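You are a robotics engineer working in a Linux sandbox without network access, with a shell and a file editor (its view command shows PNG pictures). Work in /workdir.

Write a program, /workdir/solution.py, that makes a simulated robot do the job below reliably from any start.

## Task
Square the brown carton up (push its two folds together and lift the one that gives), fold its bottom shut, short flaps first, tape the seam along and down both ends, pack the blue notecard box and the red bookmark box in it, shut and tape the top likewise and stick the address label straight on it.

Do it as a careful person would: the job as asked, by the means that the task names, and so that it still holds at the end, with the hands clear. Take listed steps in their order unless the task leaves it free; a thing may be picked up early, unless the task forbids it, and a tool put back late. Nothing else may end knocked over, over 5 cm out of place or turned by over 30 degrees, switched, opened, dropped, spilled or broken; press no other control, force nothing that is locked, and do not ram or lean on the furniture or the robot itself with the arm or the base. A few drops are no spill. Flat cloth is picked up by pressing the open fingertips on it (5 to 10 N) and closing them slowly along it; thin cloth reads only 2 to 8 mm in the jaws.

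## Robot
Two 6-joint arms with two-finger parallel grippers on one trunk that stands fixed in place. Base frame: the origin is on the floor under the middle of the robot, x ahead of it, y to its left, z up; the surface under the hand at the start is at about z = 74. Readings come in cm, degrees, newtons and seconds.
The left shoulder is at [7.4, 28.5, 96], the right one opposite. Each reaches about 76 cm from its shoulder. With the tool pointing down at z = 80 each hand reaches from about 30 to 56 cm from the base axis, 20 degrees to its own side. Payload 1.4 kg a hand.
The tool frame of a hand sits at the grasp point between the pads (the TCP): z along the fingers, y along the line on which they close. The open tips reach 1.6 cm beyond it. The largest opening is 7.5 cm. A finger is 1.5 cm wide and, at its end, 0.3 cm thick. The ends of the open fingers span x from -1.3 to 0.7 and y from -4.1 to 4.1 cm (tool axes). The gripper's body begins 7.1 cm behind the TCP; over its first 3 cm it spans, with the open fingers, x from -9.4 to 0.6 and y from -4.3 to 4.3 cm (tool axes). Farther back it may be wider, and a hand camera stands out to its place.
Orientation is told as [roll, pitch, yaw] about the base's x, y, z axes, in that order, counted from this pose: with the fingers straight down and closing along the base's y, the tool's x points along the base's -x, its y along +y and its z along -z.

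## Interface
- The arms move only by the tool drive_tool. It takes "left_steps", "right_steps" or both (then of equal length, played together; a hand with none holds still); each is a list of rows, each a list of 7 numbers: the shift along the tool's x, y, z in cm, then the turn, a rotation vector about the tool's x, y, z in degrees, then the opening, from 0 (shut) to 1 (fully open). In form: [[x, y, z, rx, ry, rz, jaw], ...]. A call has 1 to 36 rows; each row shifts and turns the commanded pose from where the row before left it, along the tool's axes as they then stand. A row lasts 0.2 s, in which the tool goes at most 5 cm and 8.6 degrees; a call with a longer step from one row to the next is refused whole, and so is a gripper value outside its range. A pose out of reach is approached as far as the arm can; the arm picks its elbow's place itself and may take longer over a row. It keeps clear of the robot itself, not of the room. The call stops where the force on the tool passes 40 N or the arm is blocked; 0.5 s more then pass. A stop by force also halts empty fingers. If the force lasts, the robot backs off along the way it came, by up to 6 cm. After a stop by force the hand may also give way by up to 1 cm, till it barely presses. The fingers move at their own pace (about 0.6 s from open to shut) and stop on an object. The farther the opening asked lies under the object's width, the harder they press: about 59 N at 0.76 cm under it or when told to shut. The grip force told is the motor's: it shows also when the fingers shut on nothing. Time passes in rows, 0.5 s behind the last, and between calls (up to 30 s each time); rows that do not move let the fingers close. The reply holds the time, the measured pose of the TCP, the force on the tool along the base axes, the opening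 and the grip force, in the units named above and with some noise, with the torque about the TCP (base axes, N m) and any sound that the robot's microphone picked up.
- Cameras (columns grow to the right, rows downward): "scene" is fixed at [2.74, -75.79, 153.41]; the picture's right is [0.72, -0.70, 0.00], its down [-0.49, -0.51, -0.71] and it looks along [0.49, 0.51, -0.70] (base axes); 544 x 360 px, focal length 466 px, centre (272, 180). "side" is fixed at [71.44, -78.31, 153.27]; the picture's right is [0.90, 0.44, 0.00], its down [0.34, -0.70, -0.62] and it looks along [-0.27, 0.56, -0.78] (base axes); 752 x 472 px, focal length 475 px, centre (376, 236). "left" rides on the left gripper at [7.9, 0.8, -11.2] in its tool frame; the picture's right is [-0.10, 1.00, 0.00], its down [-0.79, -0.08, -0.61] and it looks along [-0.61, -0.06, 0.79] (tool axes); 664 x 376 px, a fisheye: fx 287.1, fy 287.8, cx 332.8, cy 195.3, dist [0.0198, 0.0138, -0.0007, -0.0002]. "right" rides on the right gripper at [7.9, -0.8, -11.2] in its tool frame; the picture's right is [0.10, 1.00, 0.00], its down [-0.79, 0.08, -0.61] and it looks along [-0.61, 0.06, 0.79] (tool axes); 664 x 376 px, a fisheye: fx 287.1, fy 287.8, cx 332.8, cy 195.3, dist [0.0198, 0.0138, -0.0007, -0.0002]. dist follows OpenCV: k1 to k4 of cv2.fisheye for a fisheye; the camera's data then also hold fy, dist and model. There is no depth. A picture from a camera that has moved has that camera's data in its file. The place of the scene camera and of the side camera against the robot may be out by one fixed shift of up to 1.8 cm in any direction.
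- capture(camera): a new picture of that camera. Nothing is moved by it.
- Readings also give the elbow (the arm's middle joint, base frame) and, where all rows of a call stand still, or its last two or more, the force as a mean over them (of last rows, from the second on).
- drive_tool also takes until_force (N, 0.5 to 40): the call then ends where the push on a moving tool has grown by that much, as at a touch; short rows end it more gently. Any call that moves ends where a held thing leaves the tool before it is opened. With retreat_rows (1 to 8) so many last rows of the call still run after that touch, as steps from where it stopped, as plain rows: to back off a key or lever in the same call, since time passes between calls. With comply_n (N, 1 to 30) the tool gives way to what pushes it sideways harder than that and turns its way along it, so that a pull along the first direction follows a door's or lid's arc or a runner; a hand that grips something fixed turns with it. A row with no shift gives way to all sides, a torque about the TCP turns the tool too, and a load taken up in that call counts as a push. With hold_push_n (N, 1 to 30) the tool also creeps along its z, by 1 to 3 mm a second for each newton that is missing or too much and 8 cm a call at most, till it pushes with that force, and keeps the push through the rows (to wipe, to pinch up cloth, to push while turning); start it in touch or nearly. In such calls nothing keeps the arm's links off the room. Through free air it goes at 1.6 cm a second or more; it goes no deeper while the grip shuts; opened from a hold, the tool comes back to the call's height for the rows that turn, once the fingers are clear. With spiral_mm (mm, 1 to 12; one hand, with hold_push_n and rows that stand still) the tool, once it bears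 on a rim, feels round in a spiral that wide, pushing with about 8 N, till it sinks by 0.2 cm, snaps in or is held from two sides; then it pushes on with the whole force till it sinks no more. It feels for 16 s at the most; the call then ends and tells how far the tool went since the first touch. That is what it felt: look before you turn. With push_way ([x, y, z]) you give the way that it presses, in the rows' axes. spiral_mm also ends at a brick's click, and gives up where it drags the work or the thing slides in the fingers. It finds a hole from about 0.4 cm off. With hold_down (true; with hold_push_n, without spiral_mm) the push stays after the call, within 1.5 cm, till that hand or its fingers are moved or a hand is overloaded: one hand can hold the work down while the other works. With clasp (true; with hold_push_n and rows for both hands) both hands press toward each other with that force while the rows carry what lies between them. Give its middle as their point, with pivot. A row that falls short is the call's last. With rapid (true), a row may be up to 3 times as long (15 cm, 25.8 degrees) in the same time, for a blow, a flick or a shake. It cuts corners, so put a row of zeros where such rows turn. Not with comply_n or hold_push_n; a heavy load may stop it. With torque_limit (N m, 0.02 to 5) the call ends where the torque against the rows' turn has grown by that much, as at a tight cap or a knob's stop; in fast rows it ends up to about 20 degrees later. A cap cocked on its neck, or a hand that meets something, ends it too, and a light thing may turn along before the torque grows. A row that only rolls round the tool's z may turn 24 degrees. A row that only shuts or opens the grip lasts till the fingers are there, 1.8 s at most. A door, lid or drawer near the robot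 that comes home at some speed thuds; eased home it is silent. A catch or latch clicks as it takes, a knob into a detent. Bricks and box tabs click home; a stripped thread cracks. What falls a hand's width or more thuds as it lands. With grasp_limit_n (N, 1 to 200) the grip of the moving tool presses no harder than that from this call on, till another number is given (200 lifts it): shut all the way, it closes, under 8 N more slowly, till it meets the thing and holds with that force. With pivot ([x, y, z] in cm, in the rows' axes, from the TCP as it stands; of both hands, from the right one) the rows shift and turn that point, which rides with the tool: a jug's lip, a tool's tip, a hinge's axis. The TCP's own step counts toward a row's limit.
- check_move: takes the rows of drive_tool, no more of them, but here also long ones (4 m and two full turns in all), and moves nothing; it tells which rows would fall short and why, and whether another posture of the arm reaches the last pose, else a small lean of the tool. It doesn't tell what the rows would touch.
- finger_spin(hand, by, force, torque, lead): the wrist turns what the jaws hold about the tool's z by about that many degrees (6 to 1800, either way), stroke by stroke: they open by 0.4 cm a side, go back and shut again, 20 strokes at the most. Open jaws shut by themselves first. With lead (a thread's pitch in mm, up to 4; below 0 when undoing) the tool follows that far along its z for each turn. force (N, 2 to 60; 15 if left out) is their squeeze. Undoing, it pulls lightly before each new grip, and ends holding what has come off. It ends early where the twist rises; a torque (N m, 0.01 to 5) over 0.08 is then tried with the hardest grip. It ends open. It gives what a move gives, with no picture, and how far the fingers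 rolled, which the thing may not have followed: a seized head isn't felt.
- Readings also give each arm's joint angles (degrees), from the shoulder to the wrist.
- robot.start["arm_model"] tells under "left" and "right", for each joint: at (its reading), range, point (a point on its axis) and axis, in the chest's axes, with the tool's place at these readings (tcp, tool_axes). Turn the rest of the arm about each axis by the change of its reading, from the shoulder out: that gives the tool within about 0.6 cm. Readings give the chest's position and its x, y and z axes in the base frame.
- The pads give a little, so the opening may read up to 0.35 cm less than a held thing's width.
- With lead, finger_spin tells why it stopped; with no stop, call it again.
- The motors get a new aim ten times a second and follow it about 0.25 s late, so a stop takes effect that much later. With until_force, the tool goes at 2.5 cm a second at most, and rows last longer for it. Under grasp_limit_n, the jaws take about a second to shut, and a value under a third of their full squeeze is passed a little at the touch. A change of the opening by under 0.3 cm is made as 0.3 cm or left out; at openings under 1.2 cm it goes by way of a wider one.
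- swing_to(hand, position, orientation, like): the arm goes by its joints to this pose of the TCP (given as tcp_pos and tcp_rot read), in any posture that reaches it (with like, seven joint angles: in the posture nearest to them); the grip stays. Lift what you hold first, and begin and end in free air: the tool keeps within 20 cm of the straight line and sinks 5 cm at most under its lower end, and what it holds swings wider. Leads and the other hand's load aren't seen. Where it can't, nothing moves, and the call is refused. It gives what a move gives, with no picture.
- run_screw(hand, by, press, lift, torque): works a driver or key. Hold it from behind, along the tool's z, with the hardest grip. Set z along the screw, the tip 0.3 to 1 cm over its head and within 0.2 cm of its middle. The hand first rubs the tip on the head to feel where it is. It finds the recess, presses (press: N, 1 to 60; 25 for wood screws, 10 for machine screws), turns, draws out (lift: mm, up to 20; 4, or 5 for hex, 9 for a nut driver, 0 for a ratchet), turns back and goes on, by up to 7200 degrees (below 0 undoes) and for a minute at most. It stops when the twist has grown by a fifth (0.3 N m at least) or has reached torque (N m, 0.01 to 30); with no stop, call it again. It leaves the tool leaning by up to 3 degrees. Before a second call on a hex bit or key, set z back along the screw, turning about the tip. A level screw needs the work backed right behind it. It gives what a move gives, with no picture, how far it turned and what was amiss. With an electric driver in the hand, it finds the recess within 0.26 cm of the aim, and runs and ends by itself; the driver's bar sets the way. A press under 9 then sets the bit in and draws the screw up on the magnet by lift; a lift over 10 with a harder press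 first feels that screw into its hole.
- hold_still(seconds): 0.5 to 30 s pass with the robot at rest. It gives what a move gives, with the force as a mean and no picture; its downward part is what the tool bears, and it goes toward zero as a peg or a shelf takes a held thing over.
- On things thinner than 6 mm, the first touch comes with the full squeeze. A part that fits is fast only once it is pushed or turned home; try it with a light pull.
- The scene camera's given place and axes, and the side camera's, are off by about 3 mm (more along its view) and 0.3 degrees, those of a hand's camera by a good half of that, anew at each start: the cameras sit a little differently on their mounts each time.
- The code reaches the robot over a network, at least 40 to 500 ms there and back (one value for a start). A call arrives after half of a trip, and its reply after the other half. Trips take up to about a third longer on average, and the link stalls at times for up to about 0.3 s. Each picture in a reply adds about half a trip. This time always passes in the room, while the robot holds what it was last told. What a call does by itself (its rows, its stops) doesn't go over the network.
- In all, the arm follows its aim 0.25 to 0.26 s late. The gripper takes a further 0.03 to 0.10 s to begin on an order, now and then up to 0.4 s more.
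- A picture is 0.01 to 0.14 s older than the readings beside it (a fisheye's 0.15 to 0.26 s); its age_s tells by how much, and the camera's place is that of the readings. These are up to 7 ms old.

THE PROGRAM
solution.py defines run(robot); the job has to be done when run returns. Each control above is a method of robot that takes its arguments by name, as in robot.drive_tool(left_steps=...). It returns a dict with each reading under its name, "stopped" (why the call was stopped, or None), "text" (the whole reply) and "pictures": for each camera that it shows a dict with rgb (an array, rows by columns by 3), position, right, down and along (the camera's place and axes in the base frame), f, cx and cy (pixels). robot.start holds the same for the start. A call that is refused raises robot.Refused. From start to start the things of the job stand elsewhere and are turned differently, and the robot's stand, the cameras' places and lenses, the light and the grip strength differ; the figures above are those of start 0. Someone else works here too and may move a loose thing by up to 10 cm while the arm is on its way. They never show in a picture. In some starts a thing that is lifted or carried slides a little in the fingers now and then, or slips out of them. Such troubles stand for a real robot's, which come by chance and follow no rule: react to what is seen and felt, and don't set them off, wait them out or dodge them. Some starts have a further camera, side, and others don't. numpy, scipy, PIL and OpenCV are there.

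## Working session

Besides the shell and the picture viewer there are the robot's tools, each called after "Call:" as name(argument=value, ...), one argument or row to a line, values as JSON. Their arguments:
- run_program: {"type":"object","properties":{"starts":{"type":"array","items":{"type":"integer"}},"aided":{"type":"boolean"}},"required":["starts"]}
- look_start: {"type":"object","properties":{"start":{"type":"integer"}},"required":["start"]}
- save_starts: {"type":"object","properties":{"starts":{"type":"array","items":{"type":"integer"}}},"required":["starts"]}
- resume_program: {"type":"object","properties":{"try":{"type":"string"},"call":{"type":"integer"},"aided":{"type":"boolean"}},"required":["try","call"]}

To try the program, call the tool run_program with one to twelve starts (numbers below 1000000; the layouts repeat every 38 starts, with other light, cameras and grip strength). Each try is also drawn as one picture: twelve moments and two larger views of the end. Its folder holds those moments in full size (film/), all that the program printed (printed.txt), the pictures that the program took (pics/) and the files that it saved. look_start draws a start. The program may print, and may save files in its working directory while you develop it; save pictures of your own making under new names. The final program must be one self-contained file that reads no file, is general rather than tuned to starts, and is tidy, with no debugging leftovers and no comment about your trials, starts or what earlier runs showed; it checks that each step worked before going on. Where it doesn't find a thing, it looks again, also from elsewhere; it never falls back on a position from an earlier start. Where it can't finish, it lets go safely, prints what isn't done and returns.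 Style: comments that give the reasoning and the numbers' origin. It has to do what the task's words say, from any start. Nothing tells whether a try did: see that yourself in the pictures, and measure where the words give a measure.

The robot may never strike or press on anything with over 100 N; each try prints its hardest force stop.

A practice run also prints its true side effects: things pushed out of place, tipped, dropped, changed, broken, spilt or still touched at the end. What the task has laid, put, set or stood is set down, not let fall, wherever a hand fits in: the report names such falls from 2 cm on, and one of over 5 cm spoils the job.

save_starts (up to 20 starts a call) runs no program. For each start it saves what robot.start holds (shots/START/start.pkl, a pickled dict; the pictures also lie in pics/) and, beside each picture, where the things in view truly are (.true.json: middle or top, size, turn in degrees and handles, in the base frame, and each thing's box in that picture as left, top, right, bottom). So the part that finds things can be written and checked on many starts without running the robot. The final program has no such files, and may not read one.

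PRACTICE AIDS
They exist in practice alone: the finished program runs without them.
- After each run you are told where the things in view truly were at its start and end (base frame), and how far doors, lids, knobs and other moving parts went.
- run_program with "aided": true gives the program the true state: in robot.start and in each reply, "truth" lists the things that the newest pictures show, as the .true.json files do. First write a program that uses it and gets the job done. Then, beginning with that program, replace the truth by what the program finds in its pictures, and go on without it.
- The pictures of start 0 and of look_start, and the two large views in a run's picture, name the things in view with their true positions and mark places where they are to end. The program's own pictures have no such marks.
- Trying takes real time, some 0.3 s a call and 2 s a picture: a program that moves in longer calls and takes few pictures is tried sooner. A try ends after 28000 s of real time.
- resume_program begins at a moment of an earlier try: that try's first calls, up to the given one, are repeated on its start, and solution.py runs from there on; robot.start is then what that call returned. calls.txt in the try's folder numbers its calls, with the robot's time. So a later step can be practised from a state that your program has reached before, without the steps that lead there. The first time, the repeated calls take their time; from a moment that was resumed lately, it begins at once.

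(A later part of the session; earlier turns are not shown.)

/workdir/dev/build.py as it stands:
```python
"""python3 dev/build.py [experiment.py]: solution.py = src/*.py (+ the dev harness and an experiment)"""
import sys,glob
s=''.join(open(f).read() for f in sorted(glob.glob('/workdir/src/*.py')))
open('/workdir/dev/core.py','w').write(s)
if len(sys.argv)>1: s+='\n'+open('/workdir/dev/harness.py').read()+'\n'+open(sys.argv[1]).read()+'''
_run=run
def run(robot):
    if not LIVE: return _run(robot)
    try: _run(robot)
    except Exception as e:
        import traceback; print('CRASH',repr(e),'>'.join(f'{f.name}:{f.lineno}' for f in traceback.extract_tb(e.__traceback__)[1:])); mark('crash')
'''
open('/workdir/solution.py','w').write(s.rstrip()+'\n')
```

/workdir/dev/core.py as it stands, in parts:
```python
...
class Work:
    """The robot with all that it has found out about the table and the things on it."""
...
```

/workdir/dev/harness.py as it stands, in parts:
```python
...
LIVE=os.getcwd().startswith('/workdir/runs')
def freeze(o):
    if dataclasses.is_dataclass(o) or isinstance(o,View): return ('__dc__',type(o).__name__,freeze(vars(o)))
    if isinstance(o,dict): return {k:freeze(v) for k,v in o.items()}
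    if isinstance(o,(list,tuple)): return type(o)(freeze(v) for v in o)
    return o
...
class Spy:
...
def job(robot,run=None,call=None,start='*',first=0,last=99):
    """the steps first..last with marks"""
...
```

```bash
cd /workdir; wc -l src/*; cat dev/all.sh; cat dev/harness.py
```

```text
   108 src/00_head.py
   398 src/10_arm.py
   205 src/20_eyes.py
   275 src/30_shapes.py
   352 src/40_room.py
   282 src/50_carry.py
   254 src/60_square.py
   255 src/65_flaps.py
   151 src/70_tape.py
   104 src/75_turn.py
    79 src/77_pack.py
   158 src/80_label.py
   156 src/90_job.py
  2777 total
cd /workdir
python3 dev/mock.py $(seq 0 2 37) > /tmp/m0.txt & python3 dev/mock.py $(seq 1 2 37) > /tmp/m1.txt; wait
sort -n /tmp/m0.txt /tmp/m1.txt | sed -E 's/ [0-9]+r [0-9]+p//; s/take the @[-0-9,]+=0.4#5\/[0-9]+s/LS/' | awk 'NF>4' | cut -c1-300
# ================= dev harness (never part of the final program) =================
import sys,os,glob,pickle,dataclasses,time
sys.path.insert(0,'/workdir/dev')
import lib
np.set_printoptions(precision=2,suppress=True,linewidth=170)
LIVE=os.getcwd().startswith('/workdir/runs')
def freeze(o):
    if dataclasses.is_dataclass(o) or isinstance(o,View): return ('__dc__',type(o).__name__,freeze(vars(o)))
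    if isinstance(o,dict): return {k:freeze(v) for k,v in o.items()}
    if isinstance(o,(list,tuple)): return type(o)(freeze(v) for v in o)
    return o
def thaw(o):
    if isinstance(o,tuple) and len(o)==3 and isinstance(o[0],str) and o[0]=='__dc__':
        c=globals()[o[1]]; x=c.__new__(c); x.__dict__.update(thaw(o[2])); return x
    if isinstance(o,dict): return {k:thaw(v) for k,v in o.items()}
    if isinstance(o,(list,tuple)): return type(o)(thaw(v) for v in o)
    return o
def state(w):
    cut=lambda o,*k:{n:v for n,v in vars(o).items() if n not in k}
    return freeze((cut(w,'robot','arms','eyes'),cut(w.arms,'robot','reply','random'),cut(w.eyes,'robot','arms')))
class Spy:
    def __init__(s,robot):
        s.robot=robot; s.start=robot.start; s.Refused=robot.Refused; s.T={}; s.work=None; s.r=robot.start; s.n=0; s.off=np.zeros(3); s.note(robot.start)
    def note(s,r):
        for t in r.get('truth',[]) or []: s.T[t['name']]=t
        if 't' in r: s.r=r
        if LIVE and s.work:
            with open('states.pkl','ab') as f: pickle.dump((s.n,{k:v for k,v in s.r.items() if k not in('pictures','text','truth')},s.T,s.off,state(s.work)),f)
        if r.get('stopped'): print(f'   #{s.n} STOP',r['stopped'])
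        if LIVE and r.get('heard'): print(f'   #{s.n} HEARD',r['heard'])
        for k in r:
            if 'reach' in k or 'short' in k: print(f'   #{s.n} SHORT',k,r[k])
        return r
    def __getattr__(s,n):
        def call(**kw): r=getattr(s.robot,n)(**kw); s.n+=1; return s.note(r)
        return call
def states(run,start='*'):
    o={}
    with open(glob.glob(f'/workdir/runs/{run:03d}_start{start}')[0]+'/states.pkl','rb') as f:
        while True:
            try: x=pickle.load(f); o[x[0]]=x
            except EOFError: return o
def begin(robot,run=None,call=None,start='*'):
    global S,ARMS,W
    if LIVE: sys.stdout=open('log.txt','w',buffering=1)
    S=Spy(robot)
    if run is None: W=Work(S)
    else:
        S.n,r,T,S.off,stt=states(run,start)[call]; S.T={**T,**S.T}
        if not LIVE: robot.resume(r,thaw(stt)[1]['command']); S.start=S.r=robot.start
        W=Work.__new__(Work); W.robot=S; W.arms=Arms(S); W.eyes=Eyes.__new__(Eyes); W.eyes.robot,W.eyes.arms=S,W.arms
        for o,d in zip((W,W.arms,W.eyes),thaw(stt)): o.__dict__.update(d)
    S.work=W; ARMS=W.arms
    take=W.eyes.take
    def keep(c):
        v=take(c)
        if LIVE and W.table is not None:
            os.makedirs('views',exist_ok=True); d={k:x for k,x in vars(v).items() if k!='rgb'}; d['hidden']=np.packbits(v.hidden); d['rgb']=cv2.imencode('.png',v.rgb)[1]
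            pickle.dump(d,open(f'views/{S.n:04d}_{c}.pkl','wb'))
        return v
    Eyes.take_=getattr(Eyes,'take_',Eyes.take); take=lambda c:Eyes.take_(W.eyes,c); Eyes.take=lambda s,c:keep(c)
    return W
def mark(tag):
    S.note({}); print(f"== {tag}: call {S.n} t={S.r['t']:.0f} cpu={time.process_time():.0f}")
def cap(*cs):
    if not LIVE: return
    return [W.eyes.take(c) for c in cs if c in HANDS or c in W.eyes.fixed]
def f1(v): return '['+' '.join(f'{x:.1f}' for x in v)+']'
NAMES={'tape gun':'red tape gun','label':'address label'}
def offset():
    S.off=np.mean([W.things[n].place-S.T[NAMES.get(n,n)]['centre'] for n in(GUN.name,GOODS[0].name,GOODS[1].name) if NAMES.get(n,n) in S.T] or [np.zeros(3)],axis=0)*(1,1,0); print('offset',f1(S.off))
def tr(n):
    t=S.T.get(NAMES.get(n,n)); k=W.things[n]
    if t: print('  ',n,'believed',f1(k.place),f'{k.yaw:.0f}','true',f1(vec(t['centre'])+S.off),t.get('yaw'),'tilt',t.get('tilt'))
def tframe():
    """truth: centre, long axis d (right->left wall), n (front->back), u (bottom->top)"""
    g=lambda n:vec(S.T['brown carton '+n]['centre'])+S.off
    L,R=g('left wall'),g('right wall'); c=(L+R)/2
    return c,unit(L-R),unit(g('back wall')-c),-unit(S.T['brown carton back wall']['axis'])
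def ang(n): return S.T['brown carton '+n]['now']
def st(tag='',hands=HANDS,carton=True):
    o=f'#{S.n} {tag}'
    if carton and 'brown carton right wall' in S.T and 'brown carton left wall' in S.T and 'brown carton back wall' in S.T:
        c,d,n,u=tframe(); g=lambda n:f"{S.T.get('brown carton '+n,{}).get('now',np.nan):.0f}"
        o+=f" c{f1(c)} hd{heading(d):.0f} dz{d[2]:.2f} th{np.degrees(np.arctan2(-u[2],u@np.cross(d,Z))):.0f} sh{g('left wall')} B:"+','.join(g(w+' bottom flap') for w in('left','right','front','back'))+' T:'+','.join(g(w+' top flap') for w in('left','right','front','back'))
    for h in([hands] if isinstance(hands,str) else hands):
        m=ARMS.measured(h)
        o+=f" {h[0].upper()} e{f1(m.tip-ARMS.aim[h].tip)} F{f1(push(h))} w{S.r[h+'_grip_width']:.1f}"
    print(o)
def bel():
    k=W.carton; print('   believed',f1(k.place),f'hd{k.yaw:.0f} corner{k.corner:.0f}',k.upper.round(),k.lower.round())
def push(h):
    """force that the tool exerts at its tip, from how far the joints trail the command"""
    m,c=ARMS.reading(h),ARMS.command[h]; q=joints_for(BELIEVED[h],m.place,m.turn); P=Posture(BELIEVED[h],q)
    tau=(joints_for(BELIEVED[h],c.place,c.turn)-q)*STIFFNESS
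    J=vec([P.torques(e,m.place+m.turn@ARMS.aim[h].contact) for e in np.eye(3)]).T; w=1/vec(100,100,100,30,30,30)
    return np.linalg.lstsq(J*w[:,None],tau*w,rcond=None)[0]
def trace(hands=HANDS):
    """log the state after every call of Arms.move"""
    Arms.move_=getattr(Arms,'move_',Arms.move)
    def move(s,*a,**k):
        r=Arms.move_(s,*a,**k)
        if hands and sys._getframe(1).f_code.co_name!='travel': st(sys._getframe(1).f_code.co_name[:8],[h for h in hands if h in k])
        return r
    Arms.move=move
def tapes(): print('  ',[{k:v for k,v in t.items() if k!='box'} for n,t in S.T.items() if 'tape' in n and n!='red tape gun'])
def why(w,*T,loads=None,without=(),**ways):
    """what limits Work.ease"""
    a=w.arms; o=[]; B=[]; touched=[t.name for t in T]+list(without)
    names=['trunk','mast','wallx','wally']+[n for n in w.things if n not in touched]; boxes=list(TRUNK)+w.boxes('table',*touched)
    near=[('table',w.table)]+[(t.name,t.box()) for t in T]
    for h,way in ways.items():
        way=way if isinstance(way,list) else [way]; q=vec([a.joints(h,x) for x in way]); s=np.minimum(q-LOWEST,HIGHEST-q); i,j=np.unravel_index(s.argmin(),s.shape); o.append((s.min()/4,f'{h[0]}J{j+1}={q[i,j]:.0f}@{i}'))
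        c,r=a.balls(h,q,max(x.jaw or 0 for x in way),(loads or {}).get(h)); B.append((c,r))
        for n,b in zip(names,boxes):
            g=b.distance(c)-r
            if n in('trunk','mast'): g[:,:2]=99
            i,j=np.unravel_index(g.argmin(),g.shape); o.append((g.min(),f'{h[0]}b{j}-{n[:7]}@{i}'))
        for n,b in near:
            g=b.distance(c[:,:ABOVE_FINGERS])-r[:ABOVE_FINGERS]+2; i,j=np.unravel_index(g.argmin(),g.shape); o.append((g.min(),f'{h[0]}b{j}~{n[:7]}@{i}'))
    if len(B)==2: g=gap_between(*B); o.append((g.min(),f'twin@{g.argmin()}'))
    return ' '.join(f'{t}:{v:.1f}' for v,t in sorted(o)[:2])
def gun():
    """true roller against the true carton: along, across, up, lean"""
    t=S.T.get('red tape gun')
    if not LIVE or not t or 'brown carton right wall' not in S.T: return
    k=TAPING.held(GUN,ARMS.measured('right')); c,d,n,u=tframe(); d=d*np.sign(d@level(W.carton.yaw)); F=np.c_[d,np.cross(Z,d),Z]; r=k.place+k.turn@ROLLER
    print('      roller',f1((r-c-4.97*Z)@F),f'lean{np.degrees(np.arctan2(-k.turn[:,0]@d,-k.turn[2,0])):.0f}','gun true-believed',f1((vec(t['centre'])+S.off-k.place)@F))
def s2(tag=''):
    if not LIVE: return
    c,d,n,u=tframe(); print(f'#{S.n}',tag,f'c{f1(c)} hd{heading(d):.0f} dz{d[2]*21:.1f} th{np.degrees(np.arctan2(-u[2],u@np.cross(d,Z))):.0f}')
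def job(robot,run=None,call=None,start='*',first=0,last=99):
    """the steps first..last with marks"""
    w=begin(robot,run,call,start); inspect=Work.inspect; match=Work.match; M=[]
    def spy(s,*a,**k):
        M.clear(); r=inspect(s,*a,**k)
        if LIVE: print(f'   #{S.n} seen',f1(r.place),f'hd{r.yaw:.0f} c{r.corner:.0f}',r.upper.round().astype(int),f'm{M[-1]:.2f}'+('!'*(len(M)>3)),truth())
        return r
    def spy2(s,*a): M.append(match(s,*a)); return M[-1]
    Work.inspect=spy; Work.match=spy2
    carry0=carry
    def carry1(work,hand,name,way):
        q=vec([work.arms.joints(hand,a) for a in way[1:]]); e=min(slack(q).min()/4,work.arms.clearance(hand,q,work.boxes(name)).min())
        if e<=0.5: print(f'> #{S.n} carry {name[:4]} by travel {e:.1f}',why(work,without=[name],**{hand:way[1:]}))
        carry0(work,hand,name,way)
    globals()['carry']=carry1
    for k,(what,step,*a) in enumerate(STEPS):
        if not first<=k<=last: continue
        try: persist(w,step,*a,tries=4 if LIVE else 1)
        except Failed as e: print(f'Not done {k} {what}: {e} #{S.n}'); break
        if k==0 and LIVE: offset()
        mark(f'{k} {step.__name__}')
    if last==99 and LIVE: free_hands(w); verdict()
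def verdict():
    try:
        c,d,n,u=tframe(); t=S.T['address label']; d=d*np.sign(d@level(W.carton.yaw)); p=(vec(t['centre'])+S.off-c)@np.c_[d,np.cross(Z,d),Z]
        print('> label',f1(p),f"turn{wrap(t['yaw']-heading(d)+90,180):.1f} tilt{t['tilt']} z{t['foot_top_z']}")
    except KeyError as e: print('> no truth',e)
def truth():
    try: c,d,n,u=tframe()
    except KeyError: return ''
    g=lambda n:f"{S.T.get('brown carton '+n,{}).get('now',np.nan):.0f}"
    return f"| {f1(c)} hd{heading(d):.0f} sh{g('left wall')} B:"+','.join(g(w+' bottom flap') for w in('left','right','front','back'))+' T:'+','.join(g(w+' top flap') for w in('left','right','front','back'))
```

```bash
cd /workdir; cat x/full.py; grep -n "fixed\|'side'\|\"side\"" src/*.py; ls runs/097_start38/pics | head -5; for s in 38 41 45 46 50 51 55 67; do ls runs/097_start$s/pics | grep -c side; done; ls runs | tail -30 | tr '\n' ' '; df -h . | tail -1; cat lg
```

```text
def run(robot): job(robot)
src/20_eyes.py:48:# The robot's mast and its head, as balls (x, y, z, radius): they may stand before a fixed camera.
src/20_eyes.py:58:        self.fixed = [camera for camera in ("scene", "side") if camera in pictures]
src/20_eyes.py:61:        for camera in (*HANDS, *self.fixed):
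src/20_eyes.py:155:    cameras = [*HANDS, *eyes.fixed]
src/20_eyes.py:159:    spread += [[1] * 3 + [0.3] * 3] * len(eyes.fixed) + [[0.08] * 6 * len(views)]
src/40_room.py:266:        """Pictures of the whole table from both hands and the fixed cameras."""
src/40_room.py:276:        return views + self.picture(*self.eyes.fixed)
src/40_room.py:284:        views += self.picture(*self.eyes.fixed)
src/40_room.py:327:        views = self.picture(*self.eyes.fixed) + self.look_at(hand, self.things[name].place, 45)
src/50_carry.py:77:        found = work.find(thing, work.picture(hand, *work.eyes.fixed))
src/50_carry.py:89:    there = work.fit(found, work.picture(hand, *work.eyes.fixed), spread=(0.5, 0.5, 2), share=0.03)
src/50_carry.py:103:    views, tool = work.picture(*HANDS, *work.eyes.fixed), arms.measured(hand)
src/60_square.py:246:        flat = work.find(work.carton, work.look_at("right", work.carton.place, 38) + work.picture(*work.eyes.fixed))
src/70_tape.py:149:    views += work.picture(*work.eyes.fixed)
src/80_label.py:76:    views = work.look_at("right", held.place, 25, facing=held.turn[:, 2]) + work.picture(*work.eyes.fixed)
src/80_label.py:114:    work.note(feeder_under(work.find(label, work.look_at("left", label.place, 25) + work.picture(*work.eyes.fixed))))
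src/80_label.py:157:    found = work.fit(wanted, work.look_at("right", wanted.place, 22) + work.picture(*work.eyes.fixed))
0
0
0
0
0
0
0
0
087_start5 087_start6 087_start8 088_start2 089_start33 090_start33 091_start33 092_start0 092_start17 092_start2 092_start33 092_start6 092_start8 093_start2 094_start0 094_start1 094_start17 094_start29 094_start32 094_start8 095_start29 096_start29 097_start38 097_start41 097_start45 097_start46 097_start50 097_start51 097_start55 097_start67 /dev/vda        252G  4.0G   78G   5% /
#!/bin/bash
# lg [run[:start]...]: logs, without the sounds
[ -z "$1" ] && set -- $(ls /workdir/runs | tail -1 | cut -d_ -f1)
for r in "$@"; do s=${r#*:}; [ "$s" = "$r" ] && s='*'; for d in /workdir/runs/$(printf %03d $((10#${r%:*})))_start$s; do echo "--- $(basename $d)"
sed -E 's/dz-?0.00 //; s/ th90//; s/np.float64//g; s/ [BT]:-?0,-?0,-?0,-?0//g; s/ B:90,90,90,90//; s/-0\.0([] ,])/0\1/g; s/0\.0([] ])/0\1/g; s/ gun true-believed/ g/; s/([0-9])\.([] ])/\1\2/g; s/ cpu=[0-9]+//; s/^== ([0-9]+) [a-z_]+: call ([0-9]+) t=.*/=\1@\2/; s/  +/ /g' $d/log.txt | cut -c1-200 | awk '/HEARD (rip|snap)/{next} /^=[0-9]/{h=h" "$0;next} {if(h)print h;h="";print} END{if(h)print h}'; done; donels: cannot access 'runs/097_start38/pics': No such file or directory
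ls: cannot access 'runs/097_start38/pics': No such file or directory
ls: cannot access 'runs/097_start41/pics': No such file or directory
ls: cannot access 'runs/097_start45/pics': No such file or directory
ls: cannot access 'runs/097_start46/pics': No such file or directory
ls: cannot access 'runs/097_start50/pics': No such file or directory
ls: cannot access 'runs/097_start51/pics': No such file or directory
ls: cannot access 'runs/097_start55/pics': No such file or directory
ls: cannot access 'runs/097_start67/pics': No such file or directory
```

```bash
cd /workdir; for s in 38 41 45 46 50 51 55 67; do echo $s $(ls runs/097_start$s/views | grep -c side) $(ls runs/097_start$s/views | wc -l); done; ls runs/097_start38; cat src/40_room.py
```

```text
38 14 45
41 45 157
45 41 289
46 41 143
50 41 143
51 15 52
55 36 127
67 66 253
calls.txt
film.png
log.txt
printed.txt
solution.py
states.pkl
views


# ---------------------------------------------------------------- the workplace

def table_top(views):
    """The table as a box: only at its height do all pictures show the same mottling."""
    patterns, bare = vec([mottling(view) for view in views]).swapaxes(0, 1)
    squares = (patterns ** 2).sum(axis=0)
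    shared, whole = (cv2.blur(a, (7, 7)) for a in (patterns.sum(axis=0) ** 2 - squares,
                                                   squares * (bare.sum(axis=0) - 1)))
    alike = shared > 0.6 * whole + 1e-4
    rows, columns = (np.flatnonzero(alike.sum(axis=k) > 12 * PER_CM) for k in (1, 0))
    low, high = PLAN[rows[0], columns[0]] - 10 * Z, PLAN[rows[-1], columns[-1]]
    return Box((low + high) / 2, np.eye(3), (high - low) / 2)


def leaflet_at(foot):
    """The sheet rises 26.5 cm over 19.3 cm; the wedge under it is taken to be full."""
    turn = turned(Z * wrap(foot.yaw, 180)) @ turned(Y * -54)
    sheet = brick("leaflet", None, (33, 43, 12))
    return replace(sheet, place=foot.place + turn @ vec(15.5, 0, -6), turn=turn)


def feeder_under(label):
    """The label sticks out of its feeder towards the robot."""
    yaw = wrap(label.yaw + 90, 180)
    return FEEDER.slid((*(label.place + 3.5 * level(yaw))[:2], yaw))


def alike(first, second, cm, degrees):
    return (np.linalg.norm(first.place - second.place) < cm
            and np.linalg.norm(turn_of(first.turn @ second.turn.T)) < degrees)


def facing_as(thing, other):
    """The thing, turned end for end if it then lies more like the other."""
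    return thing.slid((0, 0, 180 * (abs(wrap(thing.yaw - other.yaw)) > 90)))


def laid(thing, x, y, yaw):
    return thing.slid((x - thing.place[0], y - thing.place[1], yaw - thing.yaw))


# Places and ways are rated by the room that they leave. The balls and boxes that stand for the
# arms and things are a little larger than those, so anything above this will do.
NO_ROOM = -1


def least(rooms, floor=NO_ROOM):
    """A rating gives one room or yields several; those after the first below the floor are spared."""
    room = np.inf
    for one in [rooms] if np.isscalar(rooms) else rooms:
        room = min(room, one)
        if room <= floor:
            break
    return room


def roomiest(candidates, rate, ample=2.0):
    """The first candidate that leaves ample room, or else the one that leaves the most, and that room."""
    best, most = None, -np.inf
    for candidate in candidates:
        room = least(rate(candidate), max(most, NO_ROOM))
        if room > most:
            best, most = candidate, room
        if room >= ample:
            break
    return best, most


def choose(what, candidates, rate, ample=2.0):
    best, room = roomiest(candidates, rate, ample)
    check(room > NO_ROOM, f"there is no room to {what}")
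    return best


def best_place(thing, spots, rate, ample=2.0):
    """The thing at the nearest spot (x, y, yaw) with ample room, or else near the roomiest; and that room."""
    spots = sorted(map(vec, spots), key=lambda s: np.linalg.norm(wrap(s - (*thing.place[:2], thing.yaw)) * (1, 1, 0.25)))
    nudges = np.r_[np.zeros((1, 3)), np.diag((1, 1, 3)), -np.diag((1, 1, 3))]
    for _ in range(5):
        spot, room = roomiest(spots, lambda spot: rate(laid(thing, *spot)), ample)
        spots = spot + nudges
    return laid(thing, *spot), room


def choose_place(what, thing, spots, rate):
    place, room = best_place(thing, spots, rate)
    check(room > NO_ROOM, f"there is no room to {what}")
    return place


def check(condition, complaint):
    if not condition:
        raise Failed(complaint)


def apart(first, second):
    """The gap between two boxes along the axis that parts them best; below 0 they overlap."""
    ways = np.c_[first.axes, second.axes].T
    reach = sum(np.abs(ways @ box.axes) @ box.half for box in (first, second))
    return (np.abs(ways @ (first.centre - second.centre)) - reach).max()


# Out of the other arm's way, with the hand high beside the trunk.
REST = vec(-50, -20, 125, 75, 0, 0)
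# In the tool's frame: the middle of the part of the picture that the fingers leave free.
GAZE = unit((-0.25, 0, 0.97))


class Work:
    """The robot with all that it has found out about the table and the things on it."""

    def __init__(self, robot):
        self.robot = robot
        self.arms = Arms(robot)
        self.eyes = Eyes(robot, self.arms)
        self.table = None
        self.things = {}
        # Each thing's place when first taken; for each laden hand, the thing as it lay and the grip.
        self.homes, self.carried = {}, {}

    @property
    def carton(self):
        return self.things["carton"]

    @property
    def edge(self):
        return self.table.centre[0] - self.table.half[0]

    def note(self, thing):
        self.things[thing.name] = thing
        return thing

    def unload(self, hand):
        self.carried.pop(hand, None)
        self.arms.load[hand] = Load()

    def supposing(self, thing):
        """The same workplace with the thing elsewhere, to plan ahead in."""
        supposed = copy(self)
        supposed.things = {**self.things, thing.name: thing}
        return supposed

    def boxes(self, *without):
        """What the arms keep clear of. A wall may stand behind the table and at its right end."""
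        if self.table is None:
            # Until it has been seen: anything up to 9 cm tall on the table, 32 cm out of reach.
            return [on_table((60, 0), 0, (84, 240, 9)), on_table((85, 0), 0, (36, 240, 32))]
        walls = [Box(self.table.centre + way * (self.table.half + 22), np.eye(3), 200 - 180 * np.abs(way))
                 for way in (X, -Y)]
        things = [thing.box() for name, thing in self.things.items() if name not in without]
        return walls + things + [self.table] * ("table" not in without)

    def ease(self, *touched, loads=None, without=(), **ways):
        """The room that the ways leave; the fingers may meet the table and the things given."""
        boxes = self.boxes("table", *without, *(thing.name for thing in touched))
        return self.arms.ease(boxes, [self.table, *(thing.box() for thing in touched)], loads, **ways)

    def gap_round(self, thing, *without):
        """The gap that the thing would keep from the others."""
        box = thing.box()
        return min(apart(box, other) for other in self.boxes("table", thing.name, *without))

    def passage(self, poses):
        """The room that a thing keeps on its way. A tight place at the start is no reason to stay there."""
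        return min(map(self.gap_round, poses[1:])) + 1.5 + max(0, 1 - self.gap_round(poses[0]))

    def over_table(self, points):
        """How far the points lie inside the table's outline."""
        return (self.table.half - np.abs(vec(points) - self.table.centre))[..., :2].min()

    def travel(self, *without, **aims):
        """Bring the hands to their aims, one after the other, clearing the way where needed."""
        def gap(hand):
            return self.arms.clearance(hand, self.arms.joints(hand, aims[hand]), [], aims[hand].jaw)

        for hand in sorted(aims, key=gap, reverse=True):
            other = other_than(hand)
            arrived = other in aims and np.allclose(self.arms.aim[other].place, aims[other].place, atol=0.1)
            if gap(hand) < 4 and not arrived and not self.arms.aim[other].force.any():
                self.rest(other)
            self.arms.travel(hand, aims[hand], self.boxes(*without))

    def rest(self, *hands):
        for hand in hands:
            posture = Posture(self.arms.mount[hand], REST * MIRROR[hand])
            self.arms.travel(hand, Aim(posture.place, posture.turn), self.boxes())

    def picture(self, *cameras):
        # A hand's picture is up to 0.26 s old, so the arms have to be at rest before it.
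        self.arms.reply = self.robot.hold_still(seconds=0.5)
        return [self.eyes.take(camera) for camera in cameras]

    def outlooks(self, hand, point, distance, tilts):
        """Poses from which the hand's camera sees the point, those near the present one first."""
        camera, aims = self.eyes.seat[hand][0], []
        for towards, tilt, roll in product(range(-90, 91, 15), tilts, (0, -50, 50)):
            turn = pointing(towards + (-30 if hand == "left" else 30), tilt, roll) @ axes(GAZE, X).T
            aims.append(Aim(point - turn @ (distance * GAZE + camera), turn))
        now = self.arms.joints(hand)
        return sorted(aims, key=lambda aim: np.linalg.norm(self.arms.joints(hand, aim) - now))

    def look_at(self, hand, point, distance, tilts=(20, 40), facing=Z):
        """Take a picture from where the hand's camera has a free view of a point on a face."""
        other = other_than(hand)
        twin, radii = self.arms.balls(other, self.arms.joints(other))

        def rate(aim):
            line = np.linspace(aim.place + aim.turn @ self.eyes.seat[hand][0], point, 8)[:6]
            free = (np.linalg.norm(line[:, None] - twin, axis=-1) - radii).min() - 3
            return min(free, self.arms.ease(self.boxes(), **{hand: aim, other: self.arms.aim[other]}))

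        aims = [aim for aim in self.outlooks(hand, point, distance, tilts) if aim.turn @ GAZE @ facing < -0.4]
        aim, room = roomiest(aims, rate, ample=4)
        if room < 1:
            # The other cameras have to do.
            self.rest(hand)
            return []
        self.travel(**{hand: aim})
        return self.picture(hand)

    def sights(self, thing, views, radius=None):
        """The best few sights of the thing, where it is thought to be."""
        box = thing.box()
        # The label is seen against its feeder or the carton; all else may hide a thing or pass for it.
        behind = (FEEDER.name, "carton") if thing.name == LABEL.name else ()
        others = [other for name, other in self.things.items() if name not in (thing.name, *behind)]
        sights = [Sight(view, box.centre, radius or np.linalg.norm(box.half) + 3, thing.material, self.table, others)
                  for view in views if (box.centre - view.place) @ view.turn[:, 2] > 0]
        parts = thing.parts()
        return sorted(sights, key=lambda s: -s.weight * np.abs(s.votes * s.cover(parts)).sum())[:5]

    def fit(self, thing, views, shape=None, spread=(1, 1, 5), share=0.15):
        """The thing as the pictures show it, or None if it is not about where it was thought."""
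        thing = best_fit(self.sights(thing, views), shape or thing.slid, vec(spread))
        return thing if self.match(thing, views, share) > 0.4 else None

    def match(self, thing, views, share=0.15):
        """How well the pictures agree with the thing, provided that they show that share of it."""
        match, seen = agreement(self.sights(thing, views), thing.parts())
        return match if seen > share else 0

    def spot(self, thing, views):
        """Roughly where on the whole table the thing is."""
        others = [other for name, other in self.things.items() if name not in (thing.name, FEEDER.name)]
        return search_plan(views, thing, self.table, others)

    def search(self, thing, views):
        return self.fit(self.spot(thing, views), views)

    def fallen_gun(self, views):
        """A gun that has been dropped may lie on either face, stand on its edge or lean on something."""
        flats = [self.spot(replace(GUN, turn=turned(X * over)), views) for over in (0, 180)]
        roll = self.spot(ANY_ROLL, views).place
        sights = [sight for place in (roll, flats[1].place) for sight in self.sights(replace(GUN, place=place), views, 24)]
        guns = (replace(GUN, place=roll - turn @ ROLL, turn=turn) for turn in Rotation.random(1500, 0).as_matrix())
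        guns = sorted((gun for gun in guns if gun.parts()[1][:, 2].min() > TABLE - 2), key=partial(score, sights))[-4:]
        # Lying on a face is by far the likeliest, so it wins unless another posture is clearly better.
        fits = [(best_fit(sights, gun.slid, vec(1.5, 1.5, 6)), 1.08) for gun in flats]
        fits += [(best_fit(sights, gun.tumbled, vec(1.5, 1.5, 1.5, 12, 12, 12)), 1) for gun in guns]
        gun = max(fits, key=lambda fit: score(sights, fit[0]) * fit[1])[0]
        return gun if self.match(gun, views) > 0.5 else None

    def sweep(self, postures=SURVEY):
        """Pictures of the whole table from both hands and the fixed cameras."""
        views = []
        for hand in HANDS:
            self.rest(other_than(hand))
            for q in postures * MIRROR[hand]:
                if self.table is None or self.arms.clearance(hand, q, self.boxes()) > 3:
                    posture = Posture(self.arms.mount[hand], q)
                    self.arms.travel(hand, Aim(posture.place, posture.turn, 0), self.boxes())
                    views += self.picture(hand)
        self.rest(hand)
        return views + self.picture(*self.eyes.fixed)

    def inspect(self, corner=2, flaps=(), otherwise=()):
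        """Look at the carton and fit its place and turn, and within those spreads its corner and upper flaps.

        If it is not about where it was thought, it is looked for all over, also in the other postures.
        """
        views = [view for hand in HANDS for view in self.look_at(hand, self.carton.box().centre, 38)]
        views += self.picture(*self.eyes.fixed)

        def fitted(carton, spread):
            return best_fit(self.sights(carton, views), carton.bent, vec(spread, spread, 4, corner, *flaps))

        def likeliest(cartons):
            # Scores can be compared only within the same sights.
            return max(cartons, key=partial(score, [sight for one in cartons for sight in self.sights(one, views, 26)]))

        postures = (self.carton, *otherwise)
        best = likeliest([fitted(posture, 1.5) for posture in postures])
        if self.match(best, views) < 0.9:
            # Its two ends look alike, so it is taken to have turned by the smaller angle.
            spotted = (facing_as(self.spot(posture, views), posture) for posture in postures)
            best = likeliest([best, *(fitted(rough, 2.5) for rough in spotted)])
        check(self.match(best, views) > 0.7, "the carton is not as it should be")
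        return self.note(best)

    def find(self, thing, views):
        """The thing where it now is: near its known place, else anywhere in these or new pictures."""
        found = self.fit(thing, views)
        if not found or self.match(found, views) < 0.75:
            if thing.name == GUN.name:
                return self.find_gun(views)
            found = max(filter(None, (found, self.search(thing, views))), default=None,
                        key=lambda one: self.match(one, views))
        found = found or self.search(thing, self.sweep())
        check(found, f"the {thing.name} is not to be seen")
        # End for end a plain box is the same.
        return self.note(facing_as(found, thing))

    def find_gun(self, views):
        """A few pictures do for a gun that is as expected or plainly lies flat; else it takes a look from all round."""
        gun, known = self.fallen_gun(views), self.things[GUN.name]
        if not (gun and (alike(gun, known, 1.5, 8) or gun.turn[2, 2] > 0.999 and self.match(gun, views) > 0.75)):
            self.note(gun or known)
            gun = self.fallen_gun(views + self.sweep())
        check(gun, "the tape gun is not to be seen")
        return self.note(gun)

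    def look_for(self, hand, name):
        """Find a thing that has been dropped."""
        self.rest(hand)
        views = self.picture(*self.eyes.fixed) + self.look_at(hand, self.things[name].place, 45)
        return self.find_gun(views) if name == GUN.name else self.find(self.things[name], views)


def survey(work):
    """Calibrate the arms and cameras, and find the table and all things on it."""
    views = work.sweep()
    matches, error = calibrate(work.eyes, views)
    # A good fit has over a thousand matches that agree to about 0.03 of a pixel's angle times 100.
    check(matches > 300 and error < 0.1, "the arms could not be calibrated on the table's pattern")
    for hand in HANDS:
        work.arms.aim[hand] = work.arms.measured(hand)
    work.table = table_top(views)
    work.things = {}
    foot = work.search(LEAFLET_FOOT, views)
    if foot:
        work.note(leaflet_at(foot))
    for thing in (GUN, *GOODS, LABEL, lying_carton((0, 0), 0, FLAT)):
        found = work.search(thing, views) or work.search(thing, work.sweep())
        check(found, f"the {thing.name} is not to be seen")
        work.note(found)
    work.note(feeder_under(work.things[LABEL.name]))
    # End for end the flat carton has the same outline but for the slits between its flaps.
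    sights = work.sights(work.carton, views)
    work.note(max((best_fit(sights, work.carton.slid((0, 0, turn)).slid, vec(0.5, 0.5, 2)) for turn in (0, 180)),
                  key=partial(score, sights)))
```

```bash
cd /workdir; python3 - <<'E'
p='dev/harness.py'; s=open(p).read()
s=s.replace("""    S=Spy(robot)
    if run is None: W=Work(S)""","""    S=Spy(robot)
    if LIVE and run is None and int(os.getcwd().split('start')[-1].split('/')[0]) in NOSIDE:
        S.start={**S.start,'pictures':{k:v for k,v in S.start['pictures'].items() if k!='side'}}; print('no side camera')
    if run is None: W=Work(S)""")
s=s.replace("def freeze(o):","NOSIDE=()\ndef freeze(o):",1)
open(p,'w').write(s)
E
cat > x/full.py <<'E'
NOSIDE=(42,47,49,53)
def run(robot): job(robot)
E
python3 dev/build.py x/full.py; python3 dev/mock.py 4
```

```text
4 ok 359c 3499r 129p 22s
```

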